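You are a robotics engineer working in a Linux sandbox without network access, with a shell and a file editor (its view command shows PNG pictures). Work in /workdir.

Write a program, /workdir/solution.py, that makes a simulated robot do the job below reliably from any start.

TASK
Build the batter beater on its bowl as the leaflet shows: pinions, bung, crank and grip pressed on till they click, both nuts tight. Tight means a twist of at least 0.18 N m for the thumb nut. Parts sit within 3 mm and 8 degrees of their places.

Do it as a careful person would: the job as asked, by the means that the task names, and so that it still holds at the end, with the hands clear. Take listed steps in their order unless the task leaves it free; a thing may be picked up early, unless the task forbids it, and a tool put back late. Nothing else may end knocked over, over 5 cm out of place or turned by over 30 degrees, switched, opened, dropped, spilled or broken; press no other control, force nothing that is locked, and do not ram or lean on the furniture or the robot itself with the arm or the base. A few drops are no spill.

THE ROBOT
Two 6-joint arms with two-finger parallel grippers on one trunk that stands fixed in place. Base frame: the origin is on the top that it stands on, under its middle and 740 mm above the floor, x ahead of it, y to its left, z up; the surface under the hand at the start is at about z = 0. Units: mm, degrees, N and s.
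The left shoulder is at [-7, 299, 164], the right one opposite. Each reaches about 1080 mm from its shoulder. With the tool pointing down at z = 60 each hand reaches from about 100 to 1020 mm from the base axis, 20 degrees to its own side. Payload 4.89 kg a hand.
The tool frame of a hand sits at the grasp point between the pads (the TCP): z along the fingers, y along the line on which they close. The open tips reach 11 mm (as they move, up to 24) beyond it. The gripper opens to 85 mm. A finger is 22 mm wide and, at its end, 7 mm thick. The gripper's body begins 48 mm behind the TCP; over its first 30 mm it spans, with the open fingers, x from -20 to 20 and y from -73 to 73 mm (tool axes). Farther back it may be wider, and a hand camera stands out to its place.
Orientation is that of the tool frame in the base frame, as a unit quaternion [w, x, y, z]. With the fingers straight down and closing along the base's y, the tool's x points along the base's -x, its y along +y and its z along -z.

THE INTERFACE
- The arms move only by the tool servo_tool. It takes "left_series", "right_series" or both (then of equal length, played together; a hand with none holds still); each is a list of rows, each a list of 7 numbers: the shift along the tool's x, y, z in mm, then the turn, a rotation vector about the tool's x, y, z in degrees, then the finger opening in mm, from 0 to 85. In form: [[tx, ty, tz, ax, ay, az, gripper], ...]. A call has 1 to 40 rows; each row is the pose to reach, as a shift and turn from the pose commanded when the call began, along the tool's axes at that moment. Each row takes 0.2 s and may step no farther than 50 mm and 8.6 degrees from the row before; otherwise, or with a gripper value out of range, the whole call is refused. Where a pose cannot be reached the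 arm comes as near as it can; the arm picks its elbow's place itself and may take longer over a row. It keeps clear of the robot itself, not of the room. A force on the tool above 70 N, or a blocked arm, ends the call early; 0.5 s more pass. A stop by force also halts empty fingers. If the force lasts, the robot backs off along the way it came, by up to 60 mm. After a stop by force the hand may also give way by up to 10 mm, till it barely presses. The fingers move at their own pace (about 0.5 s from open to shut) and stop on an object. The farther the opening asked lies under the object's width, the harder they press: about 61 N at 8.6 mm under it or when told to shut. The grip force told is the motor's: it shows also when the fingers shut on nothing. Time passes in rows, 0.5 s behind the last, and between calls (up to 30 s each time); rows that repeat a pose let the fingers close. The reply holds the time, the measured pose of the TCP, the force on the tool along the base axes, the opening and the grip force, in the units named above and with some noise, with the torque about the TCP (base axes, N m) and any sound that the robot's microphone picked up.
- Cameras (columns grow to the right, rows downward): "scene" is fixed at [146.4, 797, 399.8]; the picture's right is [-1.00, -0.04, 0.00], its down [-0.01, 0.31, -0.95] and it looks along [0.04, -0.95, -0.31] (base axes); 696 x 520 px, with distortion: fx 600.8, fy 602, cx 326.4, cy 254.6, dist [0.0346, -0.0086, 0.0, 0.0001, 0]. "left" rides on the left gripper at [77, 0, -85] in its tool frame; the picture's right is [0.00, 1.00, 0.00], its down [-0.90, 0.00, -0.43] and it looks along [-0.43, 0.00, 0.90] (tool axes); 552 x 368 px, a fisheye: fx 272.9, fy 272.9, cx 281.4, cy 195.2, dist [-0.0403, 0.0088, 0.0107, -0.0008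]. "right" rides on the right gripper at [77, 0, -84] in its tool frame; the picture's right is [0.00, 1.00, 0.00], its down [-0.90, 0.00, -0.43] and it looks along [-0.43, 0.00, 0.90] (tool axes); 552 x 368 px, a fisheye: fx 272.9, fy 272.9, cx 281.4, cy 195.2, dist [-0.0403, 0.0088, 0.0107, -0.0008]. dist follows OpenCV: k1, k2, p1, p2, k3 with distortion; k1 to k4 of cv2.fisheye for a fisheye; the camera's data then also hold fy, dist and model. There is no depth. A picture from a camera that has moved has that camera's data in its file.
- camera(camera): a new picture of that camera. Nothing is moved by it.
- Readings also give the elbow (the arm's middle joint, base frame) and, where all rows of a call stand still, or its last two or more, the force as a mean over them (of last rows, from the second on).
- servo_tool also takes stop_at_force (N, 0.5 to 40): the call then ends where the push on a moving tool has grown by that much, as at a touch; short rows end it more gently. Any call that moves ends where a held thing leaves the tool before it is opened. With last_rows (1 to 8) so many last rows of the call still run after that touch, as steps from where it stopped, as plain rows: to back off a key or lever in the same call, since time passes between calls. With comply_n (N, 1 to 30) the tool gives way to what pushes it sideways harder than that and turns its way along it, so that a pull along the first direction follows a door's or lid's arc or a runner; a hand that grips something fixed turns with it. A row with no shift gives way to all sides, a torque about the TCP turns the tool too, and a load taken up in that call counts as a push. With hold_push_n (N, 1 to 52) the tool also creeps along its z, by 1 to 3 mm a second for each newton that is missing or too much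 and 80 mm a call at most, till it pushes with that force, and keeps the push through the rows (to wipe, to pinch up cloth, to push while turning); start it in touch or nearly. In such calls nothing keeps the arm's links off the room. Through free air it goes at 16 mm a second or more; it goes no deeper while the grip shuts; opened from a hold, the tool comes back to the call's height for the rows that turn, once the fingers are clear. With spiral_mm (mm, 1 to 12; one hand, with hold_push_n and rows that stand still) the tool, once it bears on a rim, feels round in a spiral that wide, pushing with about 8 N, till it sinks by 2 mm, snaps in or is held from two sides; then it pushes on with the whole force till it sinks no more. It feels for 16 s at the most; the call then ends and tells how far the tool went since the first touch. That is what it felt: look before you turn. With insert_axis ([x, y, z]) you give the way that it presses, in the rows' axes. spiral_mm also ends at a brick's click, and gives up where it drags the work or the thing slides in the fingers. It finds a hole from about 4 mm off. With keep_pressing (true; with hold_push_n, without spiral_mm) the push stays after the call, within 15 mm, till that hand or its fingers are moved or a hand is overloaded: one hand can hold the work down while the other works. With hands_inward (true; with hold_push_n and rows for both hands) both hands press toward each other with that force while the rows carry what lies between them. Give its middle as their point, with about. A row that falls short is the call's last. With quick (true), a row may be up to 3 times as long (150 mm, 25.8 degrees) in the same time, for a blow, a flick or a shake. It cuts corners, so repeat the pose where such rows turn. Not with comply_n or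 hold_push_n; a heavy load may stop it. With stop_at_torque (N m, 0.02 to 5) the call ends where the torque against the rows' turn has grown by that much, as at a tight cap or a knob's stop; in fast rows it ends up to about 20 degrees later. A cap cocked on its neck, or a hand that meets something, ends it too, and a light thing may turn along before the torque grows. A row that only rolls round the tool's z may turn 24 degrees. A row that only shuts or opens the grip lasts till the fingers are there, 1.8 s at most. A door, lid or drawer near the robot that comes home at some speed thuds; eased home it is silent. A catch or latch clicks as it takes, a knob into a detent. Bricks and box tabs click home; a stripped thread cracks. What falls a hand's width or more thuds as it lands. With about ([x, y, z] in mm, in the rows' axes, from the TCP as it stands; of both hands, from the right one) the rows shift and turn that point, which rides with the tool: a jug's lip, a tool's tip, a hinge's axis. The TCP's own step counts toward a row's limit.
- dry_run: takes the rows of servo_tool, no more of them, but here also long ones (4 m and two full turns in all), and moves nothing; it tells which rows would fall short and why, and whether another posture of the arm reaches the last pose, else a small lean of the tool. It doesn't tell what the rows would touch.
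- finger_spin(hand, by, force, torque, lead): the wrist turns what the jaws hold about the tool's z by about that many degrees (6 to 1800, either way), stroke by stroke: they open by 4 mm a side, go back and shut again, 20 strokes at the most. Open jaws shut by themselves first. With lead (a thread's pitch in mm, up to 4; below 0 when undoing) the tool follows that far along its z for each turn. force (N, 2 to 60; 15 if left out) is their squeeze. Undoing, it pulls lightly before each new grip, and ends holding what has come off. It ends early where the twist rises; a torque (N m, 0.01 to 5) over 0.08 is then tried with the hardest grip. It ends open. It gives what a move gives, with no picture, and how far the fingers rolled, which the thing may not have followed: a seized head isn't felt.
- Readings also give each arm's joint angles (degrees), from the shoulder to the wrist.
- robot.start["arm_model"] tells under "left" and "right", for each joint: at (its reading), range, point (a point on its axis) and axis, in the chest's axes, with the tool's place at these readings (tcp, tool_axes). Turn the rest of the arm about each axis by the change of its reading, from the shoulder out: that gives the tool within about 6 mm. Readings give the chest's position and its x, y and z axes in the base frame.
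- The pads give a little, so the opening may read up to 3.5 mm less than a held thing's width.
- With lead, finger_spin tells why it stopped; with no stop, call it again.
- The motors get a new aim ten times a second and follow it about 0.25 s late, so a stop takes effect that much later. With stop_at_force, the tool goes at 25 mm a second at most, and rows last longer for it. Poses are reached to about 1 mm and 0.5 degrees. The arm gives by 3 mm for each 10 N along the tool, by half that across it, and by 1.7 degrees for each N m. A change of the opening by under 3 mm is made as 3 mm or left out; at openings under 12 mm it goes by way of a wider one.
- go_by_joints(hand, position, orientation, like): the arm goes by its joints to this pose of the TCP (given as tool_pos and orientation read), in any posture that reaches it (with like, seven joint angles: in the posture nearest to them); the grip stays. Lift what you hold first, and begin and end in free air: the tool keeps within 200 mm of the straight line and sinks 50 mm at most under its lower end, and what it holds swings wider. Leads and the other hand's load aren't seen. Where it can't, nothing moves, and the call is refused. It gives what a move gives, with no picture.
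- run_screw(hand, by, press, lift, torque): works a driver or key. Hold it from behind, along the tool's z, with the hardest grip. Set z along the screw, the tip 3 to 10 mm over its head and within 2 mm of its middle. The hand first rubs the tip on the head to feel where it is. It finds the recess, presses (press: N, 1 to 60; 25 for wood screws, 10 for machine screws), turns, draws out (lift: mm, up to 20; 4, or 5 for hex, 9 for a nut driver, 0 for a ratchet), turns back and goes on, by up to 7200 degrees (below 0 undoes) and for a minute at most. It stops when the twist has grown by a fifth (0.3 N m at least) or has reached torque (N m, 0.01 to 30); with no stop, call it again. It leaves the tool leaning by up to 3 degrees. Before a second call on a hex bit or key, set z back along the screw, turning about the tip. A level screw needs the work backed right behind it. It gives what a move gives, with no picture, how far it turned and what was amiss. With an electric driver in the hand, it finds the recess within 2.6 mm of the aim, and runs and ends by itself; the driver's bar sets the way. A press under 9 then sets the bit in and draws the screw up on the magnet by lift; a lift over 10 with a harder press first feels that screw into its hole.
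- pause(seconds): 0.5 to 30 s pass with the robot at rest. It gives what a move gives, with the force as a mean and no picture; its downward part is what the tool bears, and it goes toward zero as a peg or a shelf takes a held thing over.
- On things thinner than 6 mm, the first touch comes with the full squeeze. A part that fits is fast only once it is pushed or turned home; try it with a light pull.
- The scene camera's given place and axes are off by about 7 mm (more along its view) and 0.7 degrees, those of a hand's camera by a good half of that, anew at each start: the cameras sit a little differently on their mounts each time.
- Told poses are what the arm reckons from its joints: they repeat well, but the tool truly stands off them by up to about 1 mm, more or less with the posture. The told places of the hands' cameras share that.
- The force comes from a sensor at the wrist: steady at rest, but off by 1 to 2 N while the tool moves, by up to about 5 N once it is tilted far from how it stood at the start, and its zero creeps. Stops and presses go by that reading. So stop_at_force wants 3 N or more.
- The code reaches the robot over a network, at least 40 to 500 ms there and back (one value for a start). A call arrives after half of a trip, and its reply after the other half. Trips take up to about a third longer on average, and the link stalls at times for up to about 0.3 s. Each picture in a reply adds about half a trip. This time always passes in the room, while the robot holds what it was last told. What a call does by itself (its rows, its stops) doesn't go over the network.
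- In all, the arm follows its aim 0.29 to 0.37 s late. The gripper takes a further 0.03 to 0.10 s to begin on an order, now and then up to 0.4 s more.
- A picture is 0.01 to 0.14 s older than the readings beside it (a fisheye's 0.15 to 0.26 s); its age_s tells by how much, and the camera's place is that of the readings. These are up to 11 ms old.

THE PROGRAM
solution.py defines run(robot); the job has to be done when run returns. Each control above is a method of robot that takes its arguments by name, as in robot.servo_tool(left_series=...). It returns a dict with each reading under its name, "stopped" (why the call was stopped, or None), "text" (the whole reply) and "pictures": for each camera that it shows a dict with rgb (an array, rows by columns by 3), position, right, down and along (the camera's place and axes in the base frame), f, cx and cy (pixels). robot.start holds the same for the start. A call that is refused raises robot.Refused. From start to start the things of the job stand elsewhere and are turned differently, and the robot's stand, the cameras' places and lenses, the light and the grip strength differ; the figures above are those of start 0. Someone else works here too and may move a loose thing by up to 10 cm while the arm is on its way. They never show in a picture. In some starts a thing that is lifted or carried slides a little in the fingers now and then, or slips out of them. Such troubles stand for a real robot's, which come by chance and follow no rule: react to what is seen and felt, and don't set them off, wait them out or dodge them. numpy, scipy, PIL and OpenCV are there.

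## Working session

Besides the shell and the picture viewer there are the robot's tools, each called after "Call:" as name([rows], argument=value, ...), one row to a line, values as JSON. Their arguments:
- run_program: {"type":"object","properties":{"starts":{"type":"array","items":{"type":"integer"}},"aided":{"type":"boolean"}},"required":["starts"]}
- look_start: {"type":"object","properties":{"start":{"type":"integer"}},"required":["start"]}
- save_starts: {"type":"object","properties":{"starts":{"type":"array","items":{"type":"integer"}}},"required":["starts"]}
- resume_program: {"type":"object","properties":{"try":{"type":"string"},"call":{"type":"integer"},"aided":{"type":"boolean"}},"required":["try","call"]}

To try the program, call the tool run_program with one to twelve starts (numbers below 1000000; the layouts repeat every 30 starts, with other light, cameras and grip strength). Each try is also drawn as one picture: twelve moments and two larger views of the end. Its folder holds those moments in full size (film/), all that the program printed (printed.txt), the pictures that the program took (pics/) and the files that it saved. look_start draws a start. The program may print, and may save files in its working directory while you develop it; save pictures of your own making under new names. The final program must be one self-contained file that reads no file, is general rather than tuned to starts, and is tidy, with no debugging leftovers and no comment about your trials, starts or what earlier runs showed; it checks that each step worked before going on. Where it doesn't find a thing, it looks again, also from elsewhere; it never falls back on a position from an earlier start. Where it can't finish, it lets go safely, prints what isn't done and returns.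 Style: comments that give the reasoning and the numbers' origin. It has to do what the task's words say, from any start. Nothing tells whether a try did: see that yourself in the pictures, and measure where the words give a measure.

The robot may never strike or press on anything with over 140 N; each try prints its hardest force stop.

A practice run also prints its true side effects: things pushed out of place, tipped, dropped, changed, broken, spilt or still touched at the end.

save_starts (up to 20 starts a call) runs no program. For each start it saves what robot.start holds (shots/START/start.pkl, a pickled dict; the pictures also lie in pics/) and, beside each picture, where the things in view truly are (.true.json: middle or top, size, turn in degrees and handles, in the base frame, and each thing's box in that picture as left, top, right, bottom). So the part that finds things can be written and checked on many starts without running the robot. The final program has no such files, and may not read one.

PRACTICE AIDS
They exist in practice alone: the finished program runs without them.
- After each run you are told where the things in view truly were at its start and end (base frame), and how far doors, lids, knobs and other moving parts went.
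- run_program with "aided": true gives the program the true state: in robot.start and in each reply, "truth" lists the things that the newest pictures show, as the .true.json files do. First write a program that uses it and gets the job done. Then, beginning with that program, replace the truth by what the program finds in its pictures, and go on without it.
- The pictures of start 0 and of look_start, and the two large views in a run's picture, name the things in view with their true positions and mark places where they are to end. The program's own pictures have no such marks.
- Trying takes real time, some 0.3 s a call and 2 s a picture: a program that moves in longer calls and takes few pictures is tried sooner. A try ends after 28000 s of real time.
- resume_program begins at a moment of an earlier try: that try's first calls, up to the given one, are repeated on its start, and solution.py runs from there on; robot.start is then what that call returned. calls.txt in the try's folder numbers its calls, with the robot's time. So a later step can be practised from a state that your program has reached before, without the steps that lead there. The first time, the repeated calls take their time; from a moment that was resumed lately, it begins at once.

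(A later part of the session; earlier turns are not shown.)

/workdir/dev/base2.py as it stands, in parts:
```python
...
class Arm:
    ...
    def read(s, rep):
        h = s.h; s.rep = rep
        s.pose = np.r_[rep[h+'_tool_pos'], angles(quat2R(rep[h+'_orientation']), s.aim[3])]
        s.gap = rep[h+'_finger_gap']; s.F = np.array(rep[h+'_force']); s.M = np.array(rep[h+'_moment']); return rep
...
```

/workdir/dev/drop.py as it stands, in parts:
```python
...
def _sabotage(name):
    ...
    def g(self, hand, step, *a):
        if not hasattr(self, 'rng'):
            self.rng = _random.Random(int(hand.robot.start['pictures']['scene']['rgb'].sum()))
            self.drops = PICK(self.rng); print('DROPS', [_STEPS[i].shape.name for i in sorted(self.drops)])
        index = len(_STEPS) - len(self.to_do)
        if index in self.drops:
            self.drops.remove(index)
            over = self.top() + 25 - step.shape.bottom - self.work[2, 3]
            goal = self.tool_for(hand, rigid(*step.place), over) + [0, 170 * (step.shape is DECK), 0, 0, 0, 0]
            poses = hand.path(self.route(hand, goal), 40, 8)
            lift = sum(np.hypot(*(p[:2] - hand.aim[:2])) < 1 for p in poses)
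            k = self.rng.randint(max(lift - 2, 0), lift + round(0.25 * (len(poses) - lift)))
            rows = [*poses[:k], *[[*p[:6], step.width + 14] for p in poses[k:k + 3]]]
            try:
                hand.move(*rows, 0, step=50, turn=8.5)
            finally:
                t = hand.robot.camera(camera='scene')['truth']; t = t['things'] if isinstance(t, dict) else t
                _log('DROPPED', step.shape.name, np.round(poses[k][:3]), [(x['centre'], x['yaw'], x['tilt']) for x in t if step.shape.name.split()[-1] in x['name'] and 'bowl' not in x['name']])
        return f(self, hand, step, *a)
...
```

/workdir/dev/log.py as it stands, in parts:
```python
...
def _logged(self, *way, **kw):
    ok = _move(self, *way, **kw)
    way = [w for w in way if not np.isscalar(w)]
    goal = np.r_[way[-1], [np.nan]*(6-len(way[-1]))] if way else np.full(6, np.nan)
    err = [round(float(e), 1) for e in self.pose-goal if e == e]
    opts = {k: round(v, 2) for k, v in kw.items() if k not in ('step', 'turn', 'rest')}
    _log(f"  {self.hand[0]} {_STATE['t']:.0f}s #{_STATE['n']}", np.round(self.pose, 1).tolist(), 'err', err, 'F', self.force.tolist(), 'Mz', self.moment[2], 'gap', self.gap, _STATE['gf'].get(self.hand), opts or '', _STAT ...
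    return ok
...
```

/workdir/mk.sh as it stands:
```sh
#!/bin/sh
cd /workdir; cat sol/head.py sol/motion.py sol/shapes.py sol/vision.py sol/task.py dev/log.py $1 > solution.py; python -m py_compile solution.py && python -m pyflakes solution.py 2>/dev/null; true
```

```bash
cd /workdir && sed -n 1,400p sol/task.py
```

```text
# ---------------------------------------------------------------- the leaflet

@dataclass
class Step:
    """Putting one part on. Places and heights are in the frame of the work: the bowl's, from step 4 the deck's."""
    shape: Shape
    place: tuple
    entry: float  # height of the part's origin at which it begins to go on
    seat: float  # and at which it sits
    width: float  # of the part where the jaws take it
    tips: float  # height of the fingertips over its origin
    yaw: float = -90.0  # of the hand, chosen so that the fingers pass what is on the deck by then
    click: tuple = None  # to press it home: finger opening, shift away from the deck's middle, height of its top face


DECK_HEIGHT = 93.5  # the 88 mm bowl and the deck's plate
NUT_PITCH, NUT_TRAVEL = 1.0, 6.0  # M6 studs; the nut goes 6 mm from the thread's start to the bridge
TIGHT = 0.18  # N m, as the task says
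STROKE_START, STROKE_END = -55, -222  # the yaws between which the left wrist turns freely over the deck

ON_BOWL = [*(Step(WHISK, xy, 20, 4.5, 12.8, 67, 90) for xy in SOCKETS),
           Step(DECK, (0, 0), 125.5, DECK_HEIGHT, 12.1, 2, 180)]
ON_DECK = [*(Step(BUSH, xy, 19, -5.5, 19, 7.5) for xy in SOCKETS),
           Step(BUNG, FILLER, 0, -7, 23.5, 9, click=(0, 0, 18.3)),
           Step(WASHER, (0, 0), 21, 0, 21, 1.5, -125),
           Step(GEAR, (0, 0), 21, 8.7, 12.1, 20),
           *(Step(PINION, xy, 19, 8.5, 28, 2, click=(12, 3, 10.2)) for xy in SOCKETS),
           *(Step(POST, xy, 44.5, 0, 15.3, 10, -180) for xy in STUDS),
           Step(BRIDGE, (0, 0), 64.7, 27, 26, 1.5, -180),
           *(Step(NUT, xy, 44.5, 41.5, 25.2, 4) for xy in STUDS),
           Step(CRANK, (0, 0), 64.7, 52.5, 19.2, 2, click=(12, 0, 14)),
           Step(GRIP, CRANK_PIN, 76.3, 61, 23.6, 14, click=(0, 0, 33.3))]


# ---------------------------------------------------------------- the hands

SETTLE = 2  # rows of rest before a picture: the arm lags by 0.37 s and the picture by 0.26 s at most


class Setback(Exception):
    """This attempt at a step failed; another may work."""


class Slipped(Setback):
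    """The part has left the jaws."""


def persist(attempts, action, *arguments):
    for left in reversed(range(attempts)):
        try:
            return action(*arguments)
        except Setback as setback:
            if not left:
                raise Trouble(setback) from None
            print(f'Trying again: {setback}.')


def raised(pose, by):
    return rigid(z=by) @ pose


def upright(pose, z):
    return rigid(*pose[:2, 3], z, yaw_of(pose))


def off_leaflet(points):
    """Distance to where the leaflet may be. It stands to the right, its foot 300 mm or more ahead, and leans back by 35 degrees."""
    x, y, z = points.T
    return np.max([0.82 * (300 - x) + 0.57 * z, y - 20, z - 265], 0)


def clearance(tool, gap, things, load=()):
    """Least level distance, up to 3 mm, from the things to a hand that comes straight down to this pose with the
    points of its load. It counts for less the deeper the hand gets into where the leaflet may be."""
    tip = tip_reach(gap)
    corners = [(11, gap / 2, tip), (11, gap / 2 + 9, tip), (11, gap / 2 + 16, tip - 20), (11, gap / 2 + 32, tip - 40),
               (20, 45, -48), (20, 73, -48), (38, 45, -80), (38, 38, -120), (38, 38, -160)]  # finger, linkage, body, wrist
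    camera = [(x, y, -65) for x in (50, 75, 100) for y in (-20, 0, 20)]
    points = apply(tool, [*((k * x, side * y, z) for x, y, z in corners for k in (-1, 0, 1) for side in (-1, 1)), *camera, *load])
    least = min(3, 3 + off_leaflet(points).min() / 25, apply(tool, camera)[:, 2].min() - BOARD - 5)
    for shape, pose in things:
        local = apply(np.linalg.inv(pose), points)[:, None]
        gaps = np.linalg.norm(local[..., :2] - shape.solids[:, :2], axis=2) - shape.solids[:, 2]
        least = min(least, np.where(local[..., 2] < shape.solids[:, 4] + 2, gaps, np.inf).min())
    return least


def rescue_grips(step, tilt):
    """Ways to hold a stray part: the tool frame in its frame, its width between the jaws, and its tilt when let go.

    The first ones tip a fallen part a quarter turn about the line on which the jaws close, with the fingertips'
    corners 1.5 mm over the ground before and after. Let go 15 degrees short, it falls into its new stance by itself;
    only a whisk needs its stand. The other grips just serve to move it. Tall parts are taken by the shaft."""
    shape, side, after, tall = step.shape, np.sign(tilt), 90 * (tilt == 180), step.shape.top > 40
    stance, foot = shape.stance(tilt), step.tips if tall else 1.5
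    _, y, z = shape.points[shape.points[:, 2] > foot + 3].T
    spot, width, length = np.array([0, (y.min() + y.max()) / 2, 0]), np.ptp(y), z[np.abs(y) < 11].max()
    floors = {angle: 1.5 - shape.stance(angle)[2, 3] for angle in (tilt, after)} | {0: foot}
    grips = []
    # The fingers' angle to the part's axis, and the camera's side; only a steep grip covers the crank's low end.
    for angle, camera in ([(55, 1), (50, -1)] * (shape is not CRANK) + [(75, 1)]) * bool(tilt):
        grip = tipped(-after - angle * side) @ tool_frame([0, 0, 0, 90 + 90 * side * camera, 0, 0])
        ups = np.array([tipped(each)[2, :3] for each in (tilt, after)])
        heights = [floors[tilt], floors[after]] + 11 * np.abs(ups @ grip[:3, 0])
        spot = grip[:3, 3] = np.linalg.solve([*ups, (0, 1, 0)], [*heights, spot[1]])
        grips.append((grip, width, after + 15 * side * (shape is not WHISK)))
    holds = [(apply(stance, spot)[:2], yaw, width) for yaw in (0, 180)]
    holds += [((side * length / 2, 0), yaw, length) for yaw in (90, 270) if 0 < abs(tilt) < 180 and not tall]
    for lean, (xy, yaw, width) in itertools.product((0, 15, 30), holds):
        # Leaning, the tips' lower corner is kept as high as before, and brought nearer to the part's middle.
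        tips = [*(xy - 0.25 * lean * heading(yaw)), floors[tilt] + stance[2, 3] + 0.19 * lean, yaw, -lean, 0]
        grips.append((np.linalg.inv(stance) @ tool_frame(tips), width, tilt))
    return [(grip @ rigid(z=-tip_reach(width)), width, release) for grip, width, release in grips]


class Hand(Arm):
    """An arm with its camera and with what it holds."""

    def __init__(self, robot, hand):
        super().__init__(robot, hand)
        self.side = 1 if hand == 'left' else -1
        self.yaw = -90.0 * self.side  # the middle of this wrist's range when it is over the kit
        self.mount = np.eye(4)
        self.load = None  # the Step of the part in the jaws
        self.held, self.origin = np.eye(4), None  # its pose in the tool frame, and where it was taken

    def pose_of(self, frame):
        return tool_pose(frame, self.yaw)

    def wrist_room(self, pose, things):
        """Least distance from the wrist's joints and the forearm's end, taken as balls of 58 mm, to the boards, the
        leaflet and the things. The force sensor feels nothing that they touch. The lengths are those of arm_model."""
        tool = tool_frame(pose)
        centre = apply(tool, [0, 0, -242])
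        x, y = centre[:2] - (60, 420 * self.side)
        across = np.r_[heading(math.degrees(math.atan2(y, x) + self.side * math.asin(134 / max(math.hypot(x, y), 134))) + 90), 0]
        link = np.cross(tool[:3, 2], across)
        joint = centre - 100 * link / np.linalg.norm(link)
        balls = np.array([centre, joint, joint + 127 * self.side * across])
        rooms = [np.maximum(np.linalg.norm(balls[:, :2] - place[:2, 3], axis=1) - shape.radius, balls[:, 2] - place[2, 3] - shape.top)
                 for shape, place in things]
        return np.min([balls[:, 2] - BOARD, off_leaflet(balls), *rooms]) - 58

    def loads(self):
        return [(self.load.shape, self.frame @ self.held)] if self.load else []

    def hang(self):
        """How far the lowest of fingers and load is under the TCP."""
        return max([FINGER_TIP] + [self.pose[2] - shape.lowest(pose) for shape, pose in self.loads()])

    def view(self):
        return View(self.robot.camera(camera=self.hand)['pictures'][self.hand], self.mount, self.frame, self.gap)

    def look(self, *way, **options):
        self.move(*way, rest=SETTLE, **options)
        return self.view()

    def move(self, *way, **options):
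        went = super().move(*way, **options)
        if self.load and self.gap < self.load.width - 5:
            name, self.load = self.load.shape.name, None
            raise Slipped(f'the {name} slipped out')
        return went

    def let_go(self):
        """Take the push off, so that the arm doesn't spring forward; then open the jaws and draw them clear."""
        self.load, (x, y, z) = None, self.aim[:3]
        eased = [[x, y, self.pose[2] + 0.3]] * 3 if self.push() else []
        self.move(*eased, self.gap + 8, [x, y, max(z, self.pose[2]) + 15], step=8)

    def parking_way(self):
        """From over the bowl to behind the own shoulder, where the other arm can reach across."""
        return [[x, y * self.side, z, self.yaw, 0, 0] for x, y, z in ((170, 110, 480), (100, 120, 620), (-20, 170, 680), (-130, 240, 680))]


# ---------------------------------------------------------------- the job

# Where a camera is held, in turn, to look for things: over the left board, the right board, and the top between them.
LEFT_BOARD, RIGHT_BOARD, MIDDLE = (130, 215), (130, -215), (190, 0)
BARE = [(400, 160, 0), (340, 60, 0)]  # places on the top ahead of the boards, where a hand has room to lean any way
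BOWL_ROOM = 163.0  # x of the bowl from which the deck and the hand clear the camera mast, whose bracket ends at x = 73
WHOLE_BOWL = round_part('bowl', [(73, 0, DECK_HEIGHT)])


class Job:
    def __init__(self, robot):
        self.left, self.right = Hand(robot, 'left'), Hand(robot, 'right')
        self.base, self.work = BOWL, None  # what parts are put on, and its pose
        self.built = []  # (shape, pose in the frame of the work)
        self.loose = []  # (shape, pose) as last seen
        self.fell = {}  # the kinds of part that may no longer stand upright, and where to look for them
        self.stands = []  # the places from which whisks were taken
        self.barred = []  # the hand's goals on the way to which it got stuck
        self.missed = []  # (shape, pose) of finds that a closer look didn't bear out
        self.to_do = ON_BOWL + ON_DECK
        self.screwed = 0.0  # how far the present nut has been run down

    # ---- getting about

    def top(self):
        """The height of the tallest thing: at first the whisks on their board."""
        tops = [self.work[2, 3] + pose[2, 3] + shape.top for shape, pose in self.built]
        return max(tops + [BOARD + WHISK.top if self.base is BOWL else DECK_HEIGHT + DECK.top])

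    def route(self, hand, goal):
        """Waypoints up, across 25 mm over everything, and down to the goal."""
        high = max(self.top() + 25 + hand.hang(), goal[2])
        up = [[*hand.aim[:2], high]] if hand.aim[2] < high - 1 else []
        return up + [[*goal[:2], high, *goal[3:]]] + [goal] * int(goal[2] < high - 1)

    def look_at(self, hand, xy, z, yaw=None, **options):
        """A picture with the camera, which sits 77 mm beside the TCP, nearly over xy."""
        yaw = hand.yaw if yaw is None else yaw
        return hand.look(*self.route(hand, [*(np.add(xy, 50 * heading(yaw))), z, yaw, 0, 0]), **options)

    # ---- finding things

    def calibrate(self, hand, deck):
        """Find how the camera sits, from pictures of the deck. Turning the hand shows the camera's shift, shifting
        it the camera's turn. The first turn is small; each picture then tells where to look in the next."""
        views = []
        for turn, height, shift in ((1, 150, (0, 0)), (1.25, 110, (0, 0)), (1.6, 150, (60, 0)), (2, 100, (0, 0)),
                                    (2, 150, (0, -60)), (2.35, 125, (40, 20))):
            views.append(self.look_at(hand, deck[:2, 3] + shift, deck[2, 3] + height, hand.yaw * turn, opening=60))
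            for _ in range(2):
                deck = fit(DECK, deck, views, (5, 5, 0, 0, 0, 5), 12, mount_slack=(4, 4, 6, 0.6, 0.6, 0.6))
        scores = [likeness(DECK, deck, [view]) for view in views]
        if min(scores) < max(DECK.least, 0.8 * max(scores)):
            hand.mount[:] = np.eye(4)
            return None
        return deck

    def prepare_camera(self, hand, height, sights):
        # The camera may sit a centimetre nearer or farther than told, and the deck then looks higher or lower.
        heights = height + np.arange(-12, 13, 6)
        for xy in sights * 2:
            view = self.look_at(hand, xy, height + 210, opening=60)
            for _, deck in find(DECK, [view], heights, around(rigid(*xy), 160), count=1)[:1]:
                deck = self.calibrate(hand, upright(deck, height - DECK.bottom))
                if deck is not None:
                    return deck
        raise Trouble('the deck was not found')

    def sightings(self, shape, views, xy):
        """(likeness, pose) of such parts beside the work; of a kind that may have fallen also on it, in any stance."""
        work, fell = [(self.model(), self.work)], shape in self.fell
        standing, fallen = [], []
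        for search, finds, reach in [(find, standing, 190)] + [(find_fallen, fallen, 150)] * fell:
            finds += [item for item in search(shape, views, (BOARD, 0), around(rigid(*xy), reach), work) if apart(item[1], self.work) > 50]
            if fell and self.base is DECK:
                finds += search(shape, views, [DECK_HEIGHT], around(self.work, 60), work)
        # On its head a part shows all the edges that it shows on its foot, and more, so it wins a near tie. Else a
        # fallen stance counts for less: there are so many of them that one is apt to match some other part.
        standing = [(score, next((p for s, p in fallen if s > 0.92 * score and overlap(shape, pose, shape, p) > 0), pose))
                    for score, pose in standing]
        return standing + [(0.85 * score, pose) for score, pose in fallen]

    def survey(self, hand, xy):
        """Look for the parts that are still to go on, round xy and from three places."""
        views = [self.look_at(hand, np.add(xy, offset), 215, opening=60) for offset in ((55, 15), (-45, 15), (0, -40))]
        kinds = {step.shape for step in self.to_do if (step in ON_BOWL) == (self.base is BOWL)}
        seen = [(score, shape, pose) for shape in kinds for score, pose in self.sightings(shape, views, xy)
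                if sum(kind is shape and overlap(shape, pose, kind, place) > 0 for kind, place in self.missed) < 2]
        # Where two finds overlap, the likelier one stands; the grip is wood on wood and looks a little like anything.
        self.loose = []
        for _, shape, pose in sorted(seen, key=lambda item: (item[1] is GRIP, -item[0])):
            room = sum(step.shape is shape for step in self.to_do) - sum(kind is shape for kind, _ in self.loose)
            if room and all(overlap(shape, pose, *other) < 0 for other in self.loose + self.parts_on()):
                self.loose.append((shape, pose))

    def locate(self, hand, shape):
        """Where such a part was last seen; if nowhere, its board and the top are searched."""
        board = np.array(LEFT_BOARD if shape in (WHISK, DECK, BRIDGE) else RIGHT_BOARD)
        for xy in [None, self.fell.get(shape, board), board + (40, 0), MIDDLE, board * (1.8, 0.6), board * (1.6, 1.4), board * (1, -1)]:
            if xy is not None:
                self.survey(hand, xy)
            for kind, pose in self.loose:
                if kind is shape:
                    return pose
            if xy is not None:
                self.fell.setdefault(shape, board)
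        raise Trouble(f'no {shape.name} was found')

    def model(self):
        return joined(DECK, self.built) if self.base is DECK else BOWL

    def parts_on(self):
        return [(shape, self.work @ pose) for shape, pose in self.built]

    def refit_work(self, hand, view, pose):
        """Take the pose of the work from this picture, if it shows it near the given one."""
        model, others = self.model(), hand.loads()
        pose = fit(model, upright(pose, DECK_HEIGHT * (self.base is DECK)), [view], (3, 3, 0.3, 0, 0, 1), 5, others)
        pose = max((pose @ rigid(yaw=yaw) for yaw in np.arange(-15, 16, 1.5)), key=lambda p: likeness(model, p, [view], others))
        pose = fit(model, pose, [view], (1, 1, 0.5, 0.1, 0.1, 1), 2.5, others)
        if likeness(model, pose, [view], others) < model.least:
            return False
        # The bowl looks the same when turned half round; it keeps the yaw that is nearer to the last.
        yaw = 0 if self.work is None else yaw_of(self.work)
        self.work = pose @ rigid(yaw=180 * (self.base is BOWL and abs(wrap(yaw_of(pose) - yaw)) > 90))
        return True

    def search_work(self, hand, view, xy):
        model = self.model()
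        seen = find(model, [view], [DECK_HEIGHT * (self.base is DECK) + model.bottom], around(rigid(*xy), 150), hand.loads(), 2)
        return any(self.refit_work(hand, view, pose) for _, pose in seen)

    def find_work(self, hand):
        """Search for the bowl, with what is on it, from high over the middle and then from either side."""
        for offset in ((0, 0), (0, 70), (0, -70), (70, 0)):
            xy = np.add(MIDDLE, offset)
            if self.search_work(hand, self.look_at(hand, xy, self.top() + 70 + hand.hang()), xy):
                return
        raise Trouble('the bowl was not found')

    def see_work(self, hand, view, tolerance=4):
        """Bring the pose of the work up to date. False if it has moved, so that the hand isn't where it should be."""
        before = self.work
        if not (self.refit_work(hand, view, before) or self.search_work(hand, view, before[:2, 3])):
            self.find_work(hand)
            return False
        return apart(before, self.work) < tolerance and abs(wrap(yaw_of(before) - yaw_of(self.work))) < tolerance

    def whisk_lean(self, hand, view, socket):
        """How far a whisk's tip stands from the axis of its socket, in the frame of the work."""
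        pose = self.work @ rigid(*socket, DECK_HEIGHT * (self.base is BOWL))
        face = [(*(1.6 * heading(a)), WHISK_TIP.top) for a in range(0, 360, 30)]

        def merit(tip):
            # The shoulder below has much the same outline, but only the tip is plain grey within it.
            colours = view.sample(view.project(apply(tip, face))[None])
            return likeness(WHISK_TIP, tip, [view], hand.loads()) - 2 * colours.std() / (colours.mean() + 10)

        tip = max((pose @ rigid(*sunflower(i, 0.33)) for i in range(350)), key=merit)
        return (np.linalg.inv(pose) @ fit(WHISK_TIP, tip, [view], (0.5, 0.5, 0, 0, 0, 0), 1.5, hand.loads()))[:2, 3]

    def turned_part(self, hand, view, shape, span, slack):
        """The pose on the work of a built part that may have turned on its shaft by up to span degrees."""
        pose, others = self.work @ next(pose for kind, pose in self.built if kind is shape), hand.loads()
        pose = max((pose @ rigid(yaw=yaw) for yaw in np.arange(-span, span, 1.5)), key=lambda p: likeness(shape, p, [view], others))
        return np.linalg.inv(self.work) @ fit(shape, pose, [view], slack, others=others)

    # ---- taking a part

    def grasp_frame(self, step, pose, yaw, pitch):
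        """The tool frame that has the fingertips round the part, at the allowed yaw that is nearest to the given one."""
        if step.shape.period:
            yaw += wrap(yaw_of(pose) + step.yaw - yaw, step.shape.period)
        return tool_frame([*pose[:2, 3], pose[2, 3] + step.tips, yaw, pitch, 0]) @ rigid(z=-FINGER_TIP)

    def obstacles(self):
        return [*self.loose, (WHOLE_BOWL, upright(self.work, 0)), (self.model(), self.work), *self.parts_on()]

    def choose_way(self, hand, ways, opening, load=(), least=-2):
        """Of these (tool frame, ...) the one that clears the neighbours best and that the arm reaches, if any."""
        things = self.obstacles()
        for room, way in sorted(((clearance(way[0], opening, things, load), way) for way in ways), key=lambda item: -item[0]):
            goal = hand.pose_of(way[0])
            if room > least and all(np.abs(goal - other).max() > 4 for other in self.barred):
                route = self.route(hand, goal)
                if all(hand.wrist_room(pose, things) > 0 for pose in hand.path(route, 40, 15)) and hand.reaches(*route):
                    return way
        return None

    def reach_down(self, hand, goal):
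        if not hand.move(goal + [0, 0, 60, 0, 0, 0], goal, step=5, rest=SETTLE, stop_at_force=5):
            self.barred.append(goal)
            raise Setback('the fingers met something on their way down')

    def shut_on(self, hand, step, pose, goal):
        centring = [goal] * 3 if np.linalg.norm(goal[:3] - hand.pose[:3]) > 0.8 else []
        hand.move(*centring, 0)
        if abs(hand.gap - step.width) > 3:
            gap = hand.gap
            hand.let_go()
            raise Setback(f'the jaws shut to {gap:.1f} mm on the {step.shape.name}')
        hand.load, hand.held, hand.origin = step, np.linalg.inv(hand.frame) @ pose, pose

    def take(self, hand, step, pose):
        """Take a standing part from above; the hand leans a little only where the other arm's foot is in the way.
        False if the part stands where it can't be taken so."""
        shape, angles = step.shape, [(hand.yaw * turn, pitch) for pitch in (0, 5, -5, 10, -10) for turn in (1, 1.5, 2, 0.65, 2.35)]
        way = self.choose_way(hand, [(self.grasp_frame(step, pose, *both), *both) for both in angles], step.width + 16)
        if way is None:
            return False

        def goal(over):
            return hand.pose_of(raised(self.grasp_frame(step, pose, *way[1:]), over))

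        views = [hand.look(*self.route(hand, goal(70)), opening=step.width + 16)]
        seen = find(shape, views, [pose[2, 3] + shape.bottom], around(pose, 5), count=3, least=0.6 * shape.least)  # the hand shades it
        if not seen:
            self.missed.append((shape, pose))
            raise Setback(f'the {shape.name} was no longer there')
        pose = seen[0][1]
        self.reach_down(hand, goal(0))
        # Seen from two heights, the part's height comes out as well, and so its place along the fingers' width.
        views.append(hand.view())
```

```bash
cd /workdir && sed -n 400,800p sol/task.py
```

```text
        views.append(hand.view())
        pose = fit(shape, pose, views, (1, 1, 1, 0.2, 0.2, 3 * bool(shape.period)), 3.5)
        if likeness(shape, pose, views[1:]) < 0.5 * shape.least:
            raise Setback(f'the {shape.name} was not between the fingers')
        # Of the part's like turns, the one is kept that puts the hand at step.yaw over the work.
        extra = goal(0)[3] - step.yaw - yaw_of(pose)
        pose, middle = pose @ rigid(yaw=extra - (wrap(extra, shape.period) if shape.period else 0)), hand.held[1, 3]
        self.shut_on(hand, step, pose, goal(0))
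        hand.held[1, 3] = np.clip(middle, -1, 1)  # the jaws centre it as they did the last part
        if shape is WHISK and shape not in self.fell:
            self.stands.append((*pose[:2, 3], BOARD))
        hand.to_height(hand.aim[2] + 25, step=10)
        return True

    def plan_rescue(self, hand, step, pose):
        """How to take a stray part and where to set it down: its pose, the grip, its width, and its new pose."""
        shape, tilt, grips = step.shape, tilt_of(pose), rescue_grips(step, tilt_of(pose))
        poses = [pose @ rigid(yaw=yaw) for yaw in range(0, 360, 360 if tilt % 180 else int(shape.period or 30))]
        for least, (grip, width, release) in itertools.product((2, -2), grips):
            pick = self.choose_way(hand, [(pose @ grip, pose) for pose in poses], width + 16, least=least)
            if pick is None:
                continue
            sites = [rigid(*spot, yaw) @ shape.stance(release) for spot in (self.stands if shape is WHISK and not release else BARE)
                     for yaw in range(0, 360, 30)]
            load = apply(np.linalg.inv(grip), shape.points[::5])
            for site in sorted(sites, key=lambda site: abs(hand.pose_of(site @ grip)[3] - hand.yaw) // 45):
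                # A part that is only moved has to be left so that it can then be tipped.
                if self.choose_way(hand, [(site @ grip,)], width + 8, load, least) and (
                        not tilt or release != tilt or self.choose_way(hand, [(site @ grips[0][0],)], step.width + 16, least=2)):
                    return pick[1], grip, width, site
        raise Setback(f'the hand found no way to the {shape.name}')

    def rescue(self, hand, step, pose):
        """Set a stray part down where it can be taken as usual, or at least nearer to that."""
        shapes = tilt_of(pose) and step.shape.lying.values() or [step.shape]
        pose, grip, width, place = self.plan_rescue(hand, step, pose)
        views = [hand.look(*self.route(hand, hand.pose_of(raised(pose @ grip, 70))), opening=min(width + 16, 85))]
        shape, pose = max(((shape, fit_fallen(shape, pose, views, 5)) for shape in shapes), key=lambda item: likeness(*item, views))
        if least_likeness(shape, pose, views) < 0.12:
            self.missed.append((step.shape, pose))
            raise Setback(f'the {shape.name} was no longer there')
        self.reach_down(hand, hand.pose_of(pose @ grip))
        views.append(hand.view())
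        pose = fit_fallen(shape, pose, views)
        goal = hand.pose_of(pose @ grip)
        if step.shape is WHISK:  # two degrees of slope put its foot beside the stand's hole
            pose = fit_propped(shape, pose, views)
        self.shut_on(hand, replace(step, shape=shape, width=width), pose, goal)
        hand.to_height(self.top() + 25 + hand.hang(), step=20)
        self.fell[step.shape] = place[:2, 3]
        self.set_down(hand, place)

    def fetch(self, hand, step):
        """Find the part and take it. After anything unforeseen, all loose parts are looked for anew."""
        for _ in range(4):
            pose = self.locate(hand, step.shape)
            self.loose = [item for item in self.loose if item[1] is not pose]
            try:
                if not tilt_of(pose) and self.take(hand, step, pose):
                    return
                self.rescue(hand, step, pose)
            except Setback:
                self.loose = []
                hand.to_height(hand.aim[2] + 45, step=15)
                raise
        raise Setback(f'the {step.shape.name} did not stay on its foot')

    def refit_load(self, hand, view):
        """Bring the pose of the part in the jaws up to date. It can slide and swing between the pads, but one picture
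        hardly tells such moves apart, so each freer kind of move has to match it clearly better."""
        shape, start = hand.load.shape, view.tool @ hand.held
        pads = view.tool @ rigid(z=FINGER_TIP - 4)
        turn = 1.5 * bool(shape.period)

        def best(acrosses, downs, swings, slack, handicap):
            poses = [pads @ twist([across, 0, down, 0, swing, 0]) @ np.linalg.inv(pads) @ start
                     for across in acrosses for down in downs for swing in swings]
            pose = fit(shape, max(poses, key=lambda p: likeness(shape, p, [view])), [view], slack, about=pads)
            return likeness(shape, pose, [view]) - handicap, pose

        _, pose = max(best([0], [0], [0], (0, 0.3, 0.4, 0, 0, turn), 0),
                      best([0], range(-8, 15), [0], (0, 0.3, 1, 0, 0, turn), 0.03),
                      best(range(-12, 13, 2), range(-6, 15, 2), [0], (1.5, 0.3, 1.5, 0, 0, turn), 0.15),
                      best(range(-9, 10, 3), range(0, 13, 3), range(-15, 16, 3), (1.5, 0.3, 1.5, 0.5, 2, turn), 0.2),
                      key=lambda option: option[0])
        hand.held = np.linalg.inv(view.tool) @ pose

    # ---- putting it on

    def tool_for(self, hand, place, z):
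        """The hand's pose that has its part at this place and height on the work."""
        return hand.pose_of(self.work @ raised(place, z) @ np.linalg.inv(hand.held))

    def height_of_load(self, hand):
        return (np.linalg.inv(self.work) @ hand.frame @ hand.held)[2, 3]

    def target(self, hand, view, step):
        """The part's place on the work, and its place for entering: they differ where the peg has play."""
        place = entry = rigid(*step.place)
        if step.shape is BUSH:
            entry = rigid(*self.whisk_lean(hand, view, step.place)) @ place
        elif step.shape is PINION:
            # It meshes with the drive gear as that stands: 18 teeth against 10.
            gear = self.turned_part(hand, view, GEAR, 10, (0.3, 0.3, 0.3, 0, 0, 2))
            place = entry = rigid(*self.whisk_lean(hand, view, step.place)) @ place @ rigid(yaw=-1.8 * wrap(yaw_of(gear), GEAR.period))
        elif step.shape is GRIP:
            crank = self.turned_part(hand, view, CRANK, 30, (0.3, 0.3, 0.7, 1.5, 1.5, 2))
            place = entry = rigid(*apply(crank, [*CRANK_PIN, CRANK.top])[:2])
        return place, entry

    def approach(self, hand, step):
        """Bring the part to 5 mm over its entry. Gives what target gives."""
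        for _ in range(4):
            over = self.top() + 25 - step.shape.bottom - self.work[2, 3]
            view = hand.look(*self.route(hand, self.tool_for(hand, rigid(*step.place), over)))
            self.refit_load(hand, view)
            if not self.see_work(hand, view):
                continue
            place, entry = self.target(hand, view, step)
            view = hand.look(self.tool_for(hand, entry, over - 5), self.tool_for(hand, entry, step.entry + 5), step=5, stop_at_force=5)
            self.refit_load(hand, view)
            if self.see_work(hand, view):
                return place, entry
        raise Setback('the work did not stand still')

    def approach_with_deck(self, hand, step, tips):
        """The deck hides the bowl from above, so the bowl is checked from the side, on the way there."""
        before = self.work
        aside = self.tool_for(hand, rigid(), self.top() + 40) + [0, 170, 0, 0, 0, 0]
        view = hand.look(*self.route(hand, aside))
        self.refit_load(hand, view)
        if not self.see_work(hand, view, 7):
            raise Setback('the bowl has moved')
        self.work, entry = before, rigid(*tips)
        self.refit_load(hand, hand.look(*self.route(hand, self.tool_for(hand, entry, step.entry + 15))))
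        return rigid(), entry

    def line_up(self, hand, place, z):
        """Hold the part over its place. What the arm's rounding leaves is made up by leaning the tool a degree or so."""
        hand.move(self.tool_for(hand, place, z), step=5, stop_at_force=5)
        part = hand.frame @ hand.held
        miss = (self.work @ raised(place, z) - part)[:2, 3]
        if np.linalg.norm(miss) > 0.3:
            x, y = np.clip(np.degrees(miss / hand.hang()), -1.2, 1.2)
            leant = twist([0, 0, 0, y, -x, 0]) @ tool_frame(hand.aim)
            hand.move([*hand.aim[:3], *hand.pose_of(leant)[3:]])

    def lower(self, hand, place, height, end, margin, patience=16):
        """Lower the part from height till it is within margin of end. Where it lands on a rim it is lifted and set
        down a little aside, in a sunflower's pattern: rubbing it about would drag the light bowl along."""
        shape, middle, tries = hand.load.shape, np.zeros(2), 0
        while tries < patience:
            aside = sunflower(tries, 0.42)  # the fits have 0.5 mm of play
            offset = middle + aside
            turn = (-1) ** tries * math.degrees(np.linalg.norm(aside) / shape.radius) * bool(shape.period)
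            self.line_up(hand, rigid(*offset) @ place @ rigid(yaw=turn), height + 2)
            hand.to_height(hand.aim[2] - (self.height_of_load(hand) - end + margin), step=2, stop_at_force=4)
            before, height, tries = height, self.height_of_load(hand), tries + 1
            if height < end + margin:
                return True
            if height < before - 4:  # past one rim and onto the next
                middle, tries = offset, 1
        return False

    def insert(self, hand, step, place, entry):
        """Where the peg leans, the part first catches its tip and then leads it upright."""
        height = step.entry + 1
        if entry is not place and self.lower(hand, entry, height, step.entry - 5, 2):
            height = self.height_of_load(hand) - 2
        # Until it is pressed, a part that clicks stays up to 4 mm over its seat.
        if not self.lower(hand, place, height, step.seat, min(5.5 if step.click else 3, 0.6 * (step.entry - step.seat))):
            raise Setback(f'the {step.shape.name} did not go on')

    def set_down(self, hand, pose):
        """Set the held part down in this pose, on a board or the top."""
        place = np.linalg.inv(self.work) @ pose
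        place, bottom = raised(place, -place[2, 3]), place[2, 3]
        hand.move(*self.route(hand, self.tool_for(hand, place, bottom + 25)))
        if hand.leant:
            raise Setback('the arm met something')
        shape, standing = hand.load.shape, tilt_of(pose) == 0
        if shape.name == WHISK.name and standing:  # its foot has to find the stand
            view = hand.look()
            self.refit_load(hand, view)
            pads = view.tool @ rigid(z=FINGER_TIP - 4)
            hand.held = np.linalg.inv(view.tool) @ fit(shape, view.tool @ hand.held, [view], (0.5, 0.5, 0.5, 1, 1, 1), 3.5, about=pads)
        self.lower(hand, place, bottom + 20, bottom, 3, 70 if shape.name == WHISK.name and standing else 1)
        hand.let_go()
        hand.to_height(hand.aim[2] + 45, step=15)
        self.loose = []

    def check_seat(self, hand, step, place):
        """Draw back and see the part on its seat, if need be from other places. Gives its pose on the work."""
        shape, seat, (x, y, _, yaw, _, _) = step.shape, raised(place, step.seat), hand.aim
        high = max(self.top(), self.work[2, 3] + step.seat + shape.top) + 25 + FINGER_TIP
        leans = [sunflower(i, 0.45) for i in range(70 if shape is WHISK else 1)]  # a whisk has 3.7 degrees of play
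        for shift in (25, -20, 5):  # never straight over it: from there an empty socket looks much like a part
            view = hand.look([*hand.aim[:2], high], [*((x, y) + shift * heading(yaw)), high + 10, yaw, 0, 0])
            if shape is DECK:
                self.base, self.built = DECK, []
                self.see_work(hand, view)
                return np.eye(4)
            self.built.append((shape, seat))
            self.see_work(hand, view)
            others, lean = self.parts_on()[:-1], 0.5 * (shape is WHISK)
            pose = max((self.work @ seat @ twist([0, 0, 0, *angles, 0]) for angles in leans), key=lambda p: likeness(shape, p, [view], others))
            pose = fit(shape, pose, [view], (0.5, 0.5, 1.5, lean, lean, 3 * bool(shape.period)), 3.5, others)
            if likeness(shape, pose, [view], others) > 0.6 * shape.least:
                return np.linalg.inv(self.work) @ pose
            self.built.pop()
        self.fell[shape], self.loose = self.work[:2, 3], []
        raise Setback(f'the {shape.name} was not seen on its seat')

    def square_deck(self, hand, step):
        """As its lip goes in, the deck may turn the light bowl under it by some degrees. The whisks' tips then stand
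        off their holes' middles to opposite sides, and the deck is lifted a little and turned after them."""
        for _ in range(4):
            yaw = yaw_of(self.work) + step.yaw
            view = self.look_at(hand, self.work[:2, 3] - 75 * heading(yaw), 195, yaw, opening=step.width + 16)
            self.see_work(hand, view)
            turn = np.median([0] + [math.degrees(-self.whisk_lean(hand, view, xy)[0] / xy[1]) for xy in SOCKETS])
            if abs(turn) < 2:
                return
            goal = hand.pose_of(self.grasp_frame(step, self.work, yaw, 0))
            self.reach_down(hand, goal)
            self.shut_on(hand, step, self.work, goal)
            hand.move(goal + [0, 0, 3, 0, 0, 0], goal + [0, 0, 3, turn, 0, 0], step=2, turn=2)
            hand.to_height(goal[2] - 3, step=1, stop_at_force=4)
            hand.let_go()

    def press(self, hand, step, place):
        """Press the part home with the fingertips; in the jaws it would slide before it clicks."""
        opening, outward, top = step.click
        xy = place[:2, 3] * (1 + outward / max(np.linalg.norm(place[:2, 3]), 1))
        x, y, z = apply(self.work, [*xy, step.seat + top + FINGER_TIP])
        hand.move(*self.route(hand, [x, y, z + 12, yaw_of(self.work) + step.yaw, 0, 0]), opening=opening, step=25)
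        if not hand.move([x, y, z + 7], [x, y, z - 3], step=2, stop_at_force=4) and hand.pose[2] < z + 6:
            for force in (20, 35, 45, 52):  # push fits take 5 to 45 N
                if 'snap' not in hand.sounds:
                    hand.move(rest=4, hold_push_n=force)
        hand.to_height(hand.pose[2] + 5, step=10)
        if 'snap' not in hand.sounds:
            raise Setback(f'the {step.shape.name} did not click')

    def nut_height(self, step):
        return self.work[2, 3] + step.seat - min(self.screwed, NUT_TRAVEL)

    def run_down(self, hand, step, place):
        """Turn the nut in strokes of the wrist till it sits down."""
        (x, y), opening, turning = (self.work @ place)[:2, 3], step.width + 8, True
        reach = step.tips + FINGER_TIP
        hand.move(*self.route(hand, [x, y, self.nut_height(step) + reach + 20, STROKE_START, 0, 0]), opening=opening)
        if not hand.move([x, y, self.nut_height(step) + reach], step=5, stop_at_force=5):
            raise Setback('the fingers met something on their way to the thumb nut')
        while turning and self.screwed < NUT_TRAVEL + 3:
            at = [x, y, self.nut_height(step) + reach]
            hand.move([*hand.aim[:2], at[2]], opening, [*at, hand.aim[3], 0, 0], *[[*at, STROKE_START]] * 2, 0, turn=20)
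            if abs(hand.gap - step.width) > 3:
                hand.let_go()
                raise Setback('the thumb nut was not between the jaws')
            # A stop by torque comes 0.25 s late, so the last turn is made slowly.
            pace = 20 if self.screwed < NUT_TRAVEL - 0.7 else 8
            turning = hand.move([*hand.aim[:3], STROKE_END], turn=pace, hold_push_n=7, stop_at_torque=0.1)
            self.screwed += NUT_PITCH * (STROKE_START - hand.pose[3]) / 360
        hand.let_go()

    def wring(self, hand, step):
        """Tighten the nut with the fingertips pressed on its top. Held in the jaws it would turn the light bowl along;
        a press of 42 N holds that fast, and the tips slip at about 0.008 N m a newton, before the thread can strip."""
        (x, y), z = hand.aim[:2], self.nut_height(step) + NUT.top + FINGER_TIP
        hand.move([x, y, z + 8, hand.aim[3], 0, 0], [x, y, z + 8, STROKE_START], 12, turn=20)
        if hand.move([x, y, z - 4], step=2, stop_at_force=4):
            raise Setback('the thumb nut was not under the fingers')
        hand.move(rest=4, hold_push_n=42)
        twists = []
        while len(twists) < 10 and sum(value > 1.5 * TIGHT for value in twists) < 2:
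            hand.move([*hand.aim[:3], hand.aim[3] - 5], turn=2.5, rest=2, hold_push_n=42)
            twists.append(hand.moment[2])
        hand.let_go()
        return sum(value > TIGHT + 0.04 for value in twists) >= 2  # one reading scatters by 0.02

    def tighten(self, hand, step, place):
        while self.screwed < NUT_TRAVEL + 3:
            self.run_down(hand, step, place)
            if self.wring(hand, step):
                self.built[-1] = NUT, raised(place, step.seat - NUT_TRAVEL)
                return
        raise Trouble('a thumb nut did not come tight')

    def make_room(self, hand):
        """Draw the bowl forward, away from the mast, with the shut fingers on the inside of its front wall."""
        for _ in range(3):
            self.see_work(hand, self.look_at(hand, self.work[:2, 3], 190))
            x, y = self.work[:2, 3]
            if x > BOWL_ROOM - 5:
                return
            # With their tips at z = 72 the fingers meet the wall 58.4 mm from the bowl's axis.
            hand.move(*self.route(hand, [x + 45, y, 130, 90, 0, 0]), opening=0)
            if hand.to_height(72 + FINGER_TIP, step=5, stop_at_force=5):
                hand.move([BOWL_ROOM + 58.4, y], step=4, stop_at_force=10)
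                hand.move([hand.aim[0] - 10, y], step=10)

    def put_on(self, hand, step):
        """Fetch the part and set it on its seat. Gives its place."""
        if hand.load:
            self.set_down(hand, hand.origin)  # taken anew, it sits in the jaws as it should
        tips = None
        if step.shape is DECK:
            view = self.look_at(hand, self.work[:2, 3] - 50 * heading(yaw_of(self.work) + step.yaw), 190, yaw_of(self.work) + step.yaw, opening=60)
            self.see_work(hand, view)
            tips = np.mean([self.whisk_lean(hand, view, xy) for xy in SOCKETS], 0)
        place = rigid(*step.place)
        try:
            self.fetch(hand, step)
            hand.sounds.clear()
            place, entry = self.approach(hand, step) if tips is None else self.approach_with_deck(hand, step, tips)
            self.insert(hand, step, place, entry)
        except Slipped:
            self.fell[step.shape], self.loose = hand.pose[:2], []
            if apart(hand.frame, self.work @ place) > 10:
                raise
            # From just over its place it may well have dropped onto its seat.
        hand.let_go()
        self.check_seat(hand, step, place)
        return place

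    def fasten(self, hand, step, place):
        try:
            if step.shape is NUT:
                self.tighten(hand, step, place)
            elif step.shape is DECK:
                self.square_deck(hand, step)
            elif step.click and 'snap' not in hand.sounds:
                self.press(hand, step, place)
        except Setback:
            self.see_work(hand, self.look_at(hand, self.work[:2, 3], self.top() + 70))
            raise

    def do(self, hand, steps):
        for step in steps:
            place, self.screwed = persist(8, self.put_on, hand, step), 0.0
            persist(3, self.fasten, hand, step, place)
            self.to_do, self.barred, self.missed = self.to_do[1:], [], []

    def build(self):
        """The right arm does what lies on the left board and the left arm the rest, since neither can fold to reach
        in front of its own shoulder."""
        left, right = self.left, self.right
        for hand in (left, right):
            hand.to_height(max(360, hand.aim[2]))
        left.move([330, 150, 380, -45, 0, 0], [260, 180, 400, -60], *left.parking_way())
        right.move([330, -400, 380, 20, 0, 0], [260, -180, 340, 60], [200, 0, 260, 90])
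        self.prepare_camera(right, BOARD, [(90, 215), (150, 290), (150, 140)])
        self.find_work(right)
        self.make_room(right)
        self.do(right, ON_BOWL)
        right.move(*self.route(right, [170, -60, 260, 90, 0, 0]), *right.parking_way())
        left.move(*left.parking_way()[-2::-1], [200, 0, 320])
        self.work = self.prepare_camera(left, DECK_HEIGHT + DECK.bottom, [self.work[:2, 3], MIDDLE])
        self.loose = []
        self.do(left, ON_DECK)
        self.look_at(left, self.work[:2, 3], 300, opening=60)

    def give_up(self):
        """Set down what is held and draw the hands clear."""
        for hand in (self.left, self.right):
            with contextlib.suppress(Setback, hand.robot.Refused):
                if hand.load:
                    self.set_down(hand, hand.origin)
                hand.to_height(max(hand.aim[2], 260))


def run(robot):
    job = Job(robot)
    try:
        job.build()
    except (Trouble, robot.Refused) as trouble:
        job.give_up()
        print(f'Stopped: {trouble}. Not done:', ', '.join(step.shape.name for step in job.to_do))
    else:
        print('The batter beater is built.')
```

```bash
cd /workdir && python - <<'E'
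s=open('dev/log.py').read()
s=s.replace("goal = np.r_[way[-1], [np.nan]*(6-len(way[-1]))]","goal = np.r_[way[-1][:6], [np.nan]*(6-len(way[-1]))]")
open('dev/log.py','w').write(s)
s=open('dev/drop.py').read()
s=s.replace("k = self.rng.randint(max(lift - 2, 0), lift + round(0.25 * (len(poses) - lift)))","k = self.rng.randint(max(lift - 1, 0), lift + round(0.35 * (len(poses) - lift)))")
open('dev/drop.py','w').write(s)
E
./mk.sh dev/drop.py; ls runs/042_start56 runs/041_start46 | head -30; cat dev/dg.sh; cat dev/sum.py; cat p.sh
```

```text
runs/041_start46:
calls.txt
film.png
log.txt
p000.pkl
p001.pkl
p002.pkl
p003.pkl
p004.pkl
p005.pkl
p006.pkl
p007.pkl
p008.pkl
p009.pkl
p010.pkl
p011.pkl
p012.pkl
p013.pkl
p014.pkl
p015.pkl
p016.pkl
p017.pkl
p018.pkl
p019.pkl
p020.pkl
p021.pkl
p022.pkl
p023.pkl
p024.pkl
p025.pkl
#!/bin/sh
# digest of a rescue test
grep -n "====\|TRUTH\|PRINT\|^-- res\|^-- take\|grasp\|STOP\|out of" /workdir/runs/$1/log.txt | sed -e 's/ err \[[^]]*\]//' -e 's/ Mz [^ ]*//' -e "s/{'stop_at_force': [0-9]}//" | cut -c1-${2:-170}
"""short digest of runs: python sum.py 26"""
import sys, glob, re, numpy as np
for d in sorted(glob.glob(f'/workdir/runs/{int(sys.argv[1]):03d}_start*')):
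    if len(sys.argv) > 2 and d.split('start')[1] not in sys.argv[2:]: continue
    out = []; cur = None; grip = 0
    for ln in open(d + '/log.txt'):
        if ln.startswith('===='):
            cur = dict(name=ln[5:].split(' (')[0].split()[-1], pecks=0, z=[], ev=[], strokes=0, mz=0); out.append(cur)
        elif cur is None: continue
        elif ln.startswith('  lined'): cur['pecks'] += 1
        elif ln.startswith('* held'): cur['z'].append(eval(ln[7:ln.index(']') + 1]))
        elif ln.startswith('PRINT') and 'built' not in ln: cur['ev'].append('!' + ln[6:].strip().replace('Trying again: ', '')[:60])
        elif ln.startswith('Traceback'): cur['ev'].append('!CRASH')
        elif ln.startswith('* work False'): cur['ev'].append('lost')
        elif ln.startswith('* grasp') and abs(float(ln[9:].split(']')[0].strip('[] \n').split()[1])) > 1: cur['ev'].append('p')
        elif ln.startswith('  l ') or ln.startswith('  r '):
            m = re.search(r"gap \S+ (\S+)", ln); grip = max(grip, float(m[1]) if m[1] != 'None' else 0)
            if 'snap' in ln:
                m = re.search(r"hold_push_n': (\d+)", ln); cur['ev'].append('snap' + (m[1] if m else '0'))
            elif 'heard' in ln: cur['ev'].append(re.search(r"'heard': '([^']*)", ln)[1])
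            if 'stop_at_torque' in ln: cur['strokes'] += 1
            if cur['name'] == 'nut': cur['mz'] = max(cur['mz'], float(re.search(r'Mz (\S+)', ln)[1]))
            if 'out of' in ln or 'short' in ln: cur['ev'].append('SHORT')
    def f(c):
        s = f"{c['name']}:{c['pecks']}"
        if c['z']:
            z = np.array(c['z'])[:, :3]; dz = z[-1] - z[0]
            if np.abs(dz).max() > 1.8 or abs(z[-1][0]) > 2.5: s += f' slid{dz[[0, 2]].round().tolist()}x{z[-1][0]:.0f}'
        if c['strokes']: s += f" {c['strokes']}x{c['mz']}"
        return ' '.join([s] + c['ev'])
    print(d.split('/')[-1], f'grip {grip:.0f}', '|', ' | '.join(map(f, out)))
#!/bin/bash
# run a python snippet from stdin with the dev helpers loaded
cd /workdir/dev && (echo "from r import *"; cat) > /workdir/dev/_s.py && python _s.py
```

Call:
run_program(starts=[56,57], aided=true)

```text
start 56: the program ran to its end; ended at 1289 s after 381 calls; force stops 0; side effects: none; picture: runs/043_start56/film.png
truly, at the start (base frame, mm): whisking bowl middle [185.0, -13.0, 44.0], turned -81.0 degrees; wire whisk head middle [192.0, 245.0, 64.0], turned -90.0 degrees; wire whisk head middle [192.0, 155.0, 64.0], turned -90.0 degrees; gear deck middle [52.0, 200.0, 39.0], turned -90.0 degrees; beater bush middle [5.0, -164.0, 17.0], turned -90.0 degrees; bridge post middle [121.0, -164.0, 24.0], turned -90.0 degrees; beater bush middle [5.0, -230.0, 17.0], turned -90.0 degrees; bridge post middle [121.0, -230.0, 24.0], turned -90.0 degrees; gear washer middle [121.0, -296.0, 15.0], turned -90.0 degrees; drive gear middle [188.0, -168.0, 38.0], turned -90.0 degrees; gear bridge middle [262.0, 200.0, 15.0], turned 0.0 degrees; small pinion middle [63.0, -164.0, 15.0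], turned -90.0 degrees; thumb nut middle [5.0, -296.0, 17.0], turned -90.0 degrees; small pinion middle [63.0, -230.0, 15.0], turned -90.0 degrees; thumb nut middle [63.0, -296.0, 17.0], turned -90.0 degrees; beater crank middle [258.0, -204.0, 22.0], turned -90.0 degrees
truly, at the end (base frame, mm): whisking bowl middle [184.0, -14.0, 44.0], turned -87.0 degrees; wire whisk head middle [181.0, 20.0, 59.0], turned -86.0 degrees; wire whisk head middle [186.0, -48.0, 59.0], turned -83.0 degrees; gear deck middle [184.0, -14.0, 109.0], turned -81.0 degrees; beater bush middle [-74.0, -456.0, 10.0], turned -178.0 degrees; bridge post middle [121.0, -164.0, 24.0], turned -90.0 degrees; beater bush middle [179.0, 19.0, 95.0], turned -81.0 degrees; bridge post middle [121.0, -230.0, 24.0], turned -90.0 degrees; gear washer middle [121.0, -296.0, 15.0], turned -90.0 degrees; drive gear middle [188.0, -168.0, 38.0], turned -90.0 degrees; gear bridge middle [262.0, 200.0, 15.0], turned 0.0 degrees; small pinion middle [63.0, -164.0, 15.0], turned -90.0 degrees; thumb nut middle [-14.0, -376.0, 12.0], turned -140.0 degrees; small pinion middle [63.0, -230.0, 15.0], turned -90.0 degrees; thumb nut middle [63.0, -296.0, 17.0], turned -90.0 degrees; crank grip middle [185.0, -240.0, 27.0], turned -89.0 degrees
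[89s #35 p14] DROPS ['whisk', 'deck', 'bush', 'washer', 'bridge', 'grip']
[92s #37 p14] Trying again: the whisk slipped out.
[280s #100 p36] Trying again: the deck slipped out.
[470s #190 p63] Trying again: the bush slipped out.
[722s #250 p85] Trying again: the jaws shut to 23.6 mm on the bush.
[809s #271 p93] Trying again: the jaws shut to 23.6 mm on the bush.
[895s #292 p101] Trying again: the jaws shut to 23.6 mm on the bush.
[977s #313 p109] Trying again: the jaws shut to 23.6 mm on the bush.
[1091s #335 p119] Trying again: the bush was no longer there.
[1174s #356 p127] Trying again: the jaws shut to 23.6 mm on the bush.
[1289s #381 p137] Stopped: the fingers met something on their way down. Not done: bush, bung, washer, drive gear, pinion, pinion, post, post, bridge, thumb nut, thumb nut, crank, grip

start 57: the program ran to its end; ended at 630 s after 401 calls; force stops 0; side effects: none; picture: runs/043_start57/film.png
truly, at the start (base frame, mm): whisking bowl middle [169.0, -1.0, 44.0], turned -88.0 degrees; wire whisk head middle [198.0, 262.0, 64.0], turned -94.0 degrees; wire whisk head middle [191.0, 173.0, 64.0], turned -94.0 degrees; beater bush middle [5.0, -164.0, 17.0], turned -90.0 degrees; bridge post middle [121.0, -164.0, 24.0], turned -90.0 degrees; beater bush middle [5.0, -230.0, 17.0], turned -90.0 degrees; bridge post middle [121.0, -230.0, 24.0], turned -90.0 degrees; gear washer middle [121.0, -296.0, 15.0], turned -90.0 degrees; drive gear middle [188.0, -168.0, 38.0], turned -90.0 degrees; gear bridge middle [264.0, 212.0, 15.0], turned -4.0 degrees; thumb nut middle [5.0, -296.0, 17.0], turned -90.0 degrees; small pinion middle [63.0, -230.0, 15.0], turned -90.0 degrees; thumb nut middle [63.0, -296.0, 17.0], turned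 -90.0 degrees; beater crank middle [258.0, -204.0, 22.0], turned -90.0 degrees; crank grip middle [185.0, -238.0, 27.0], turned -90.0 degrees; filler bung middle [185.0, -298.0, 19.0], turned -90.0 degrees
truly, at the end (base frame, mm): whisking bowl middle [169.0, -1.0, 44.0], turned -88.0 degrees; wire whisk head middle [167.0, 33.0, 59.0], turned -92.0 degrees; wire whisk head middle [170.0, -35.0, 59.0], turned -92.0 degrees; gear deck middle [168.0, -1.0, 109.0], turned -87.0 degrees; beater bush middle [167.0, 32.0, 95.0], turned 3.0 degrees; bridge post middle [121.0, -164.0, 24.0], turned -90.0 degrees; beater bush middle [71.0, 18.0, 7.0], turned -89.0 degrees; bridge post middle [121.0, -230.0, 24.0], turned -90.0 degrees; gear washer middle [121.0, -296.0, 15.0], turned -90.0 degrees; drive gear middle [188.0, -168.0, 38.0], turned -90.0 degrees; gear bridge middle [264.0, 212.0, 15.0], turned -4.0 degrees; small pinion middle [63.0, -164.0, 15.0], turned -90.0 degrees; thumb nut middle [5.0, -296.0, 17.0], turned -90.0 degrees; small pinion middle [63.0, -230.0, 15.0], turned -90.0 degrees; thumb nut middle [63.0, -296.0, 17.0], turned -90.0 degrees; beater crank middle [258.0, -204.0, 22.0], turned -90.0 degrees
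[91s #35 p14] DROPS ['bush', 'bush', 'washer', 'pinion', 'crank']
[259s #116 p41] Trying again: the bush slipped out.
[342s #175 p49] Trying again: the hand found no way to the bush.
[377s #207 p52] Trying again: the hand found no way to the bush.
[412s #239 p55] Trying again: the hand found no way to the bush.
[458s #271 p58] Trying again: the hand found no way to the bush.
[501s #303 p61] Trying again: the hand found no way to the bush.
[546s #335 p64] Trying again: the hand found no way to the bush.
[582s #367 p67] Trying again: the hand found no way to the bush.
[630s #401 p70] Stopped: the hand found no way to the bush. Not done: bush, bung, washer, drive gear, pinion, pinion, post, post, bridge, thumb nut, thumb nut, crank, grip
```

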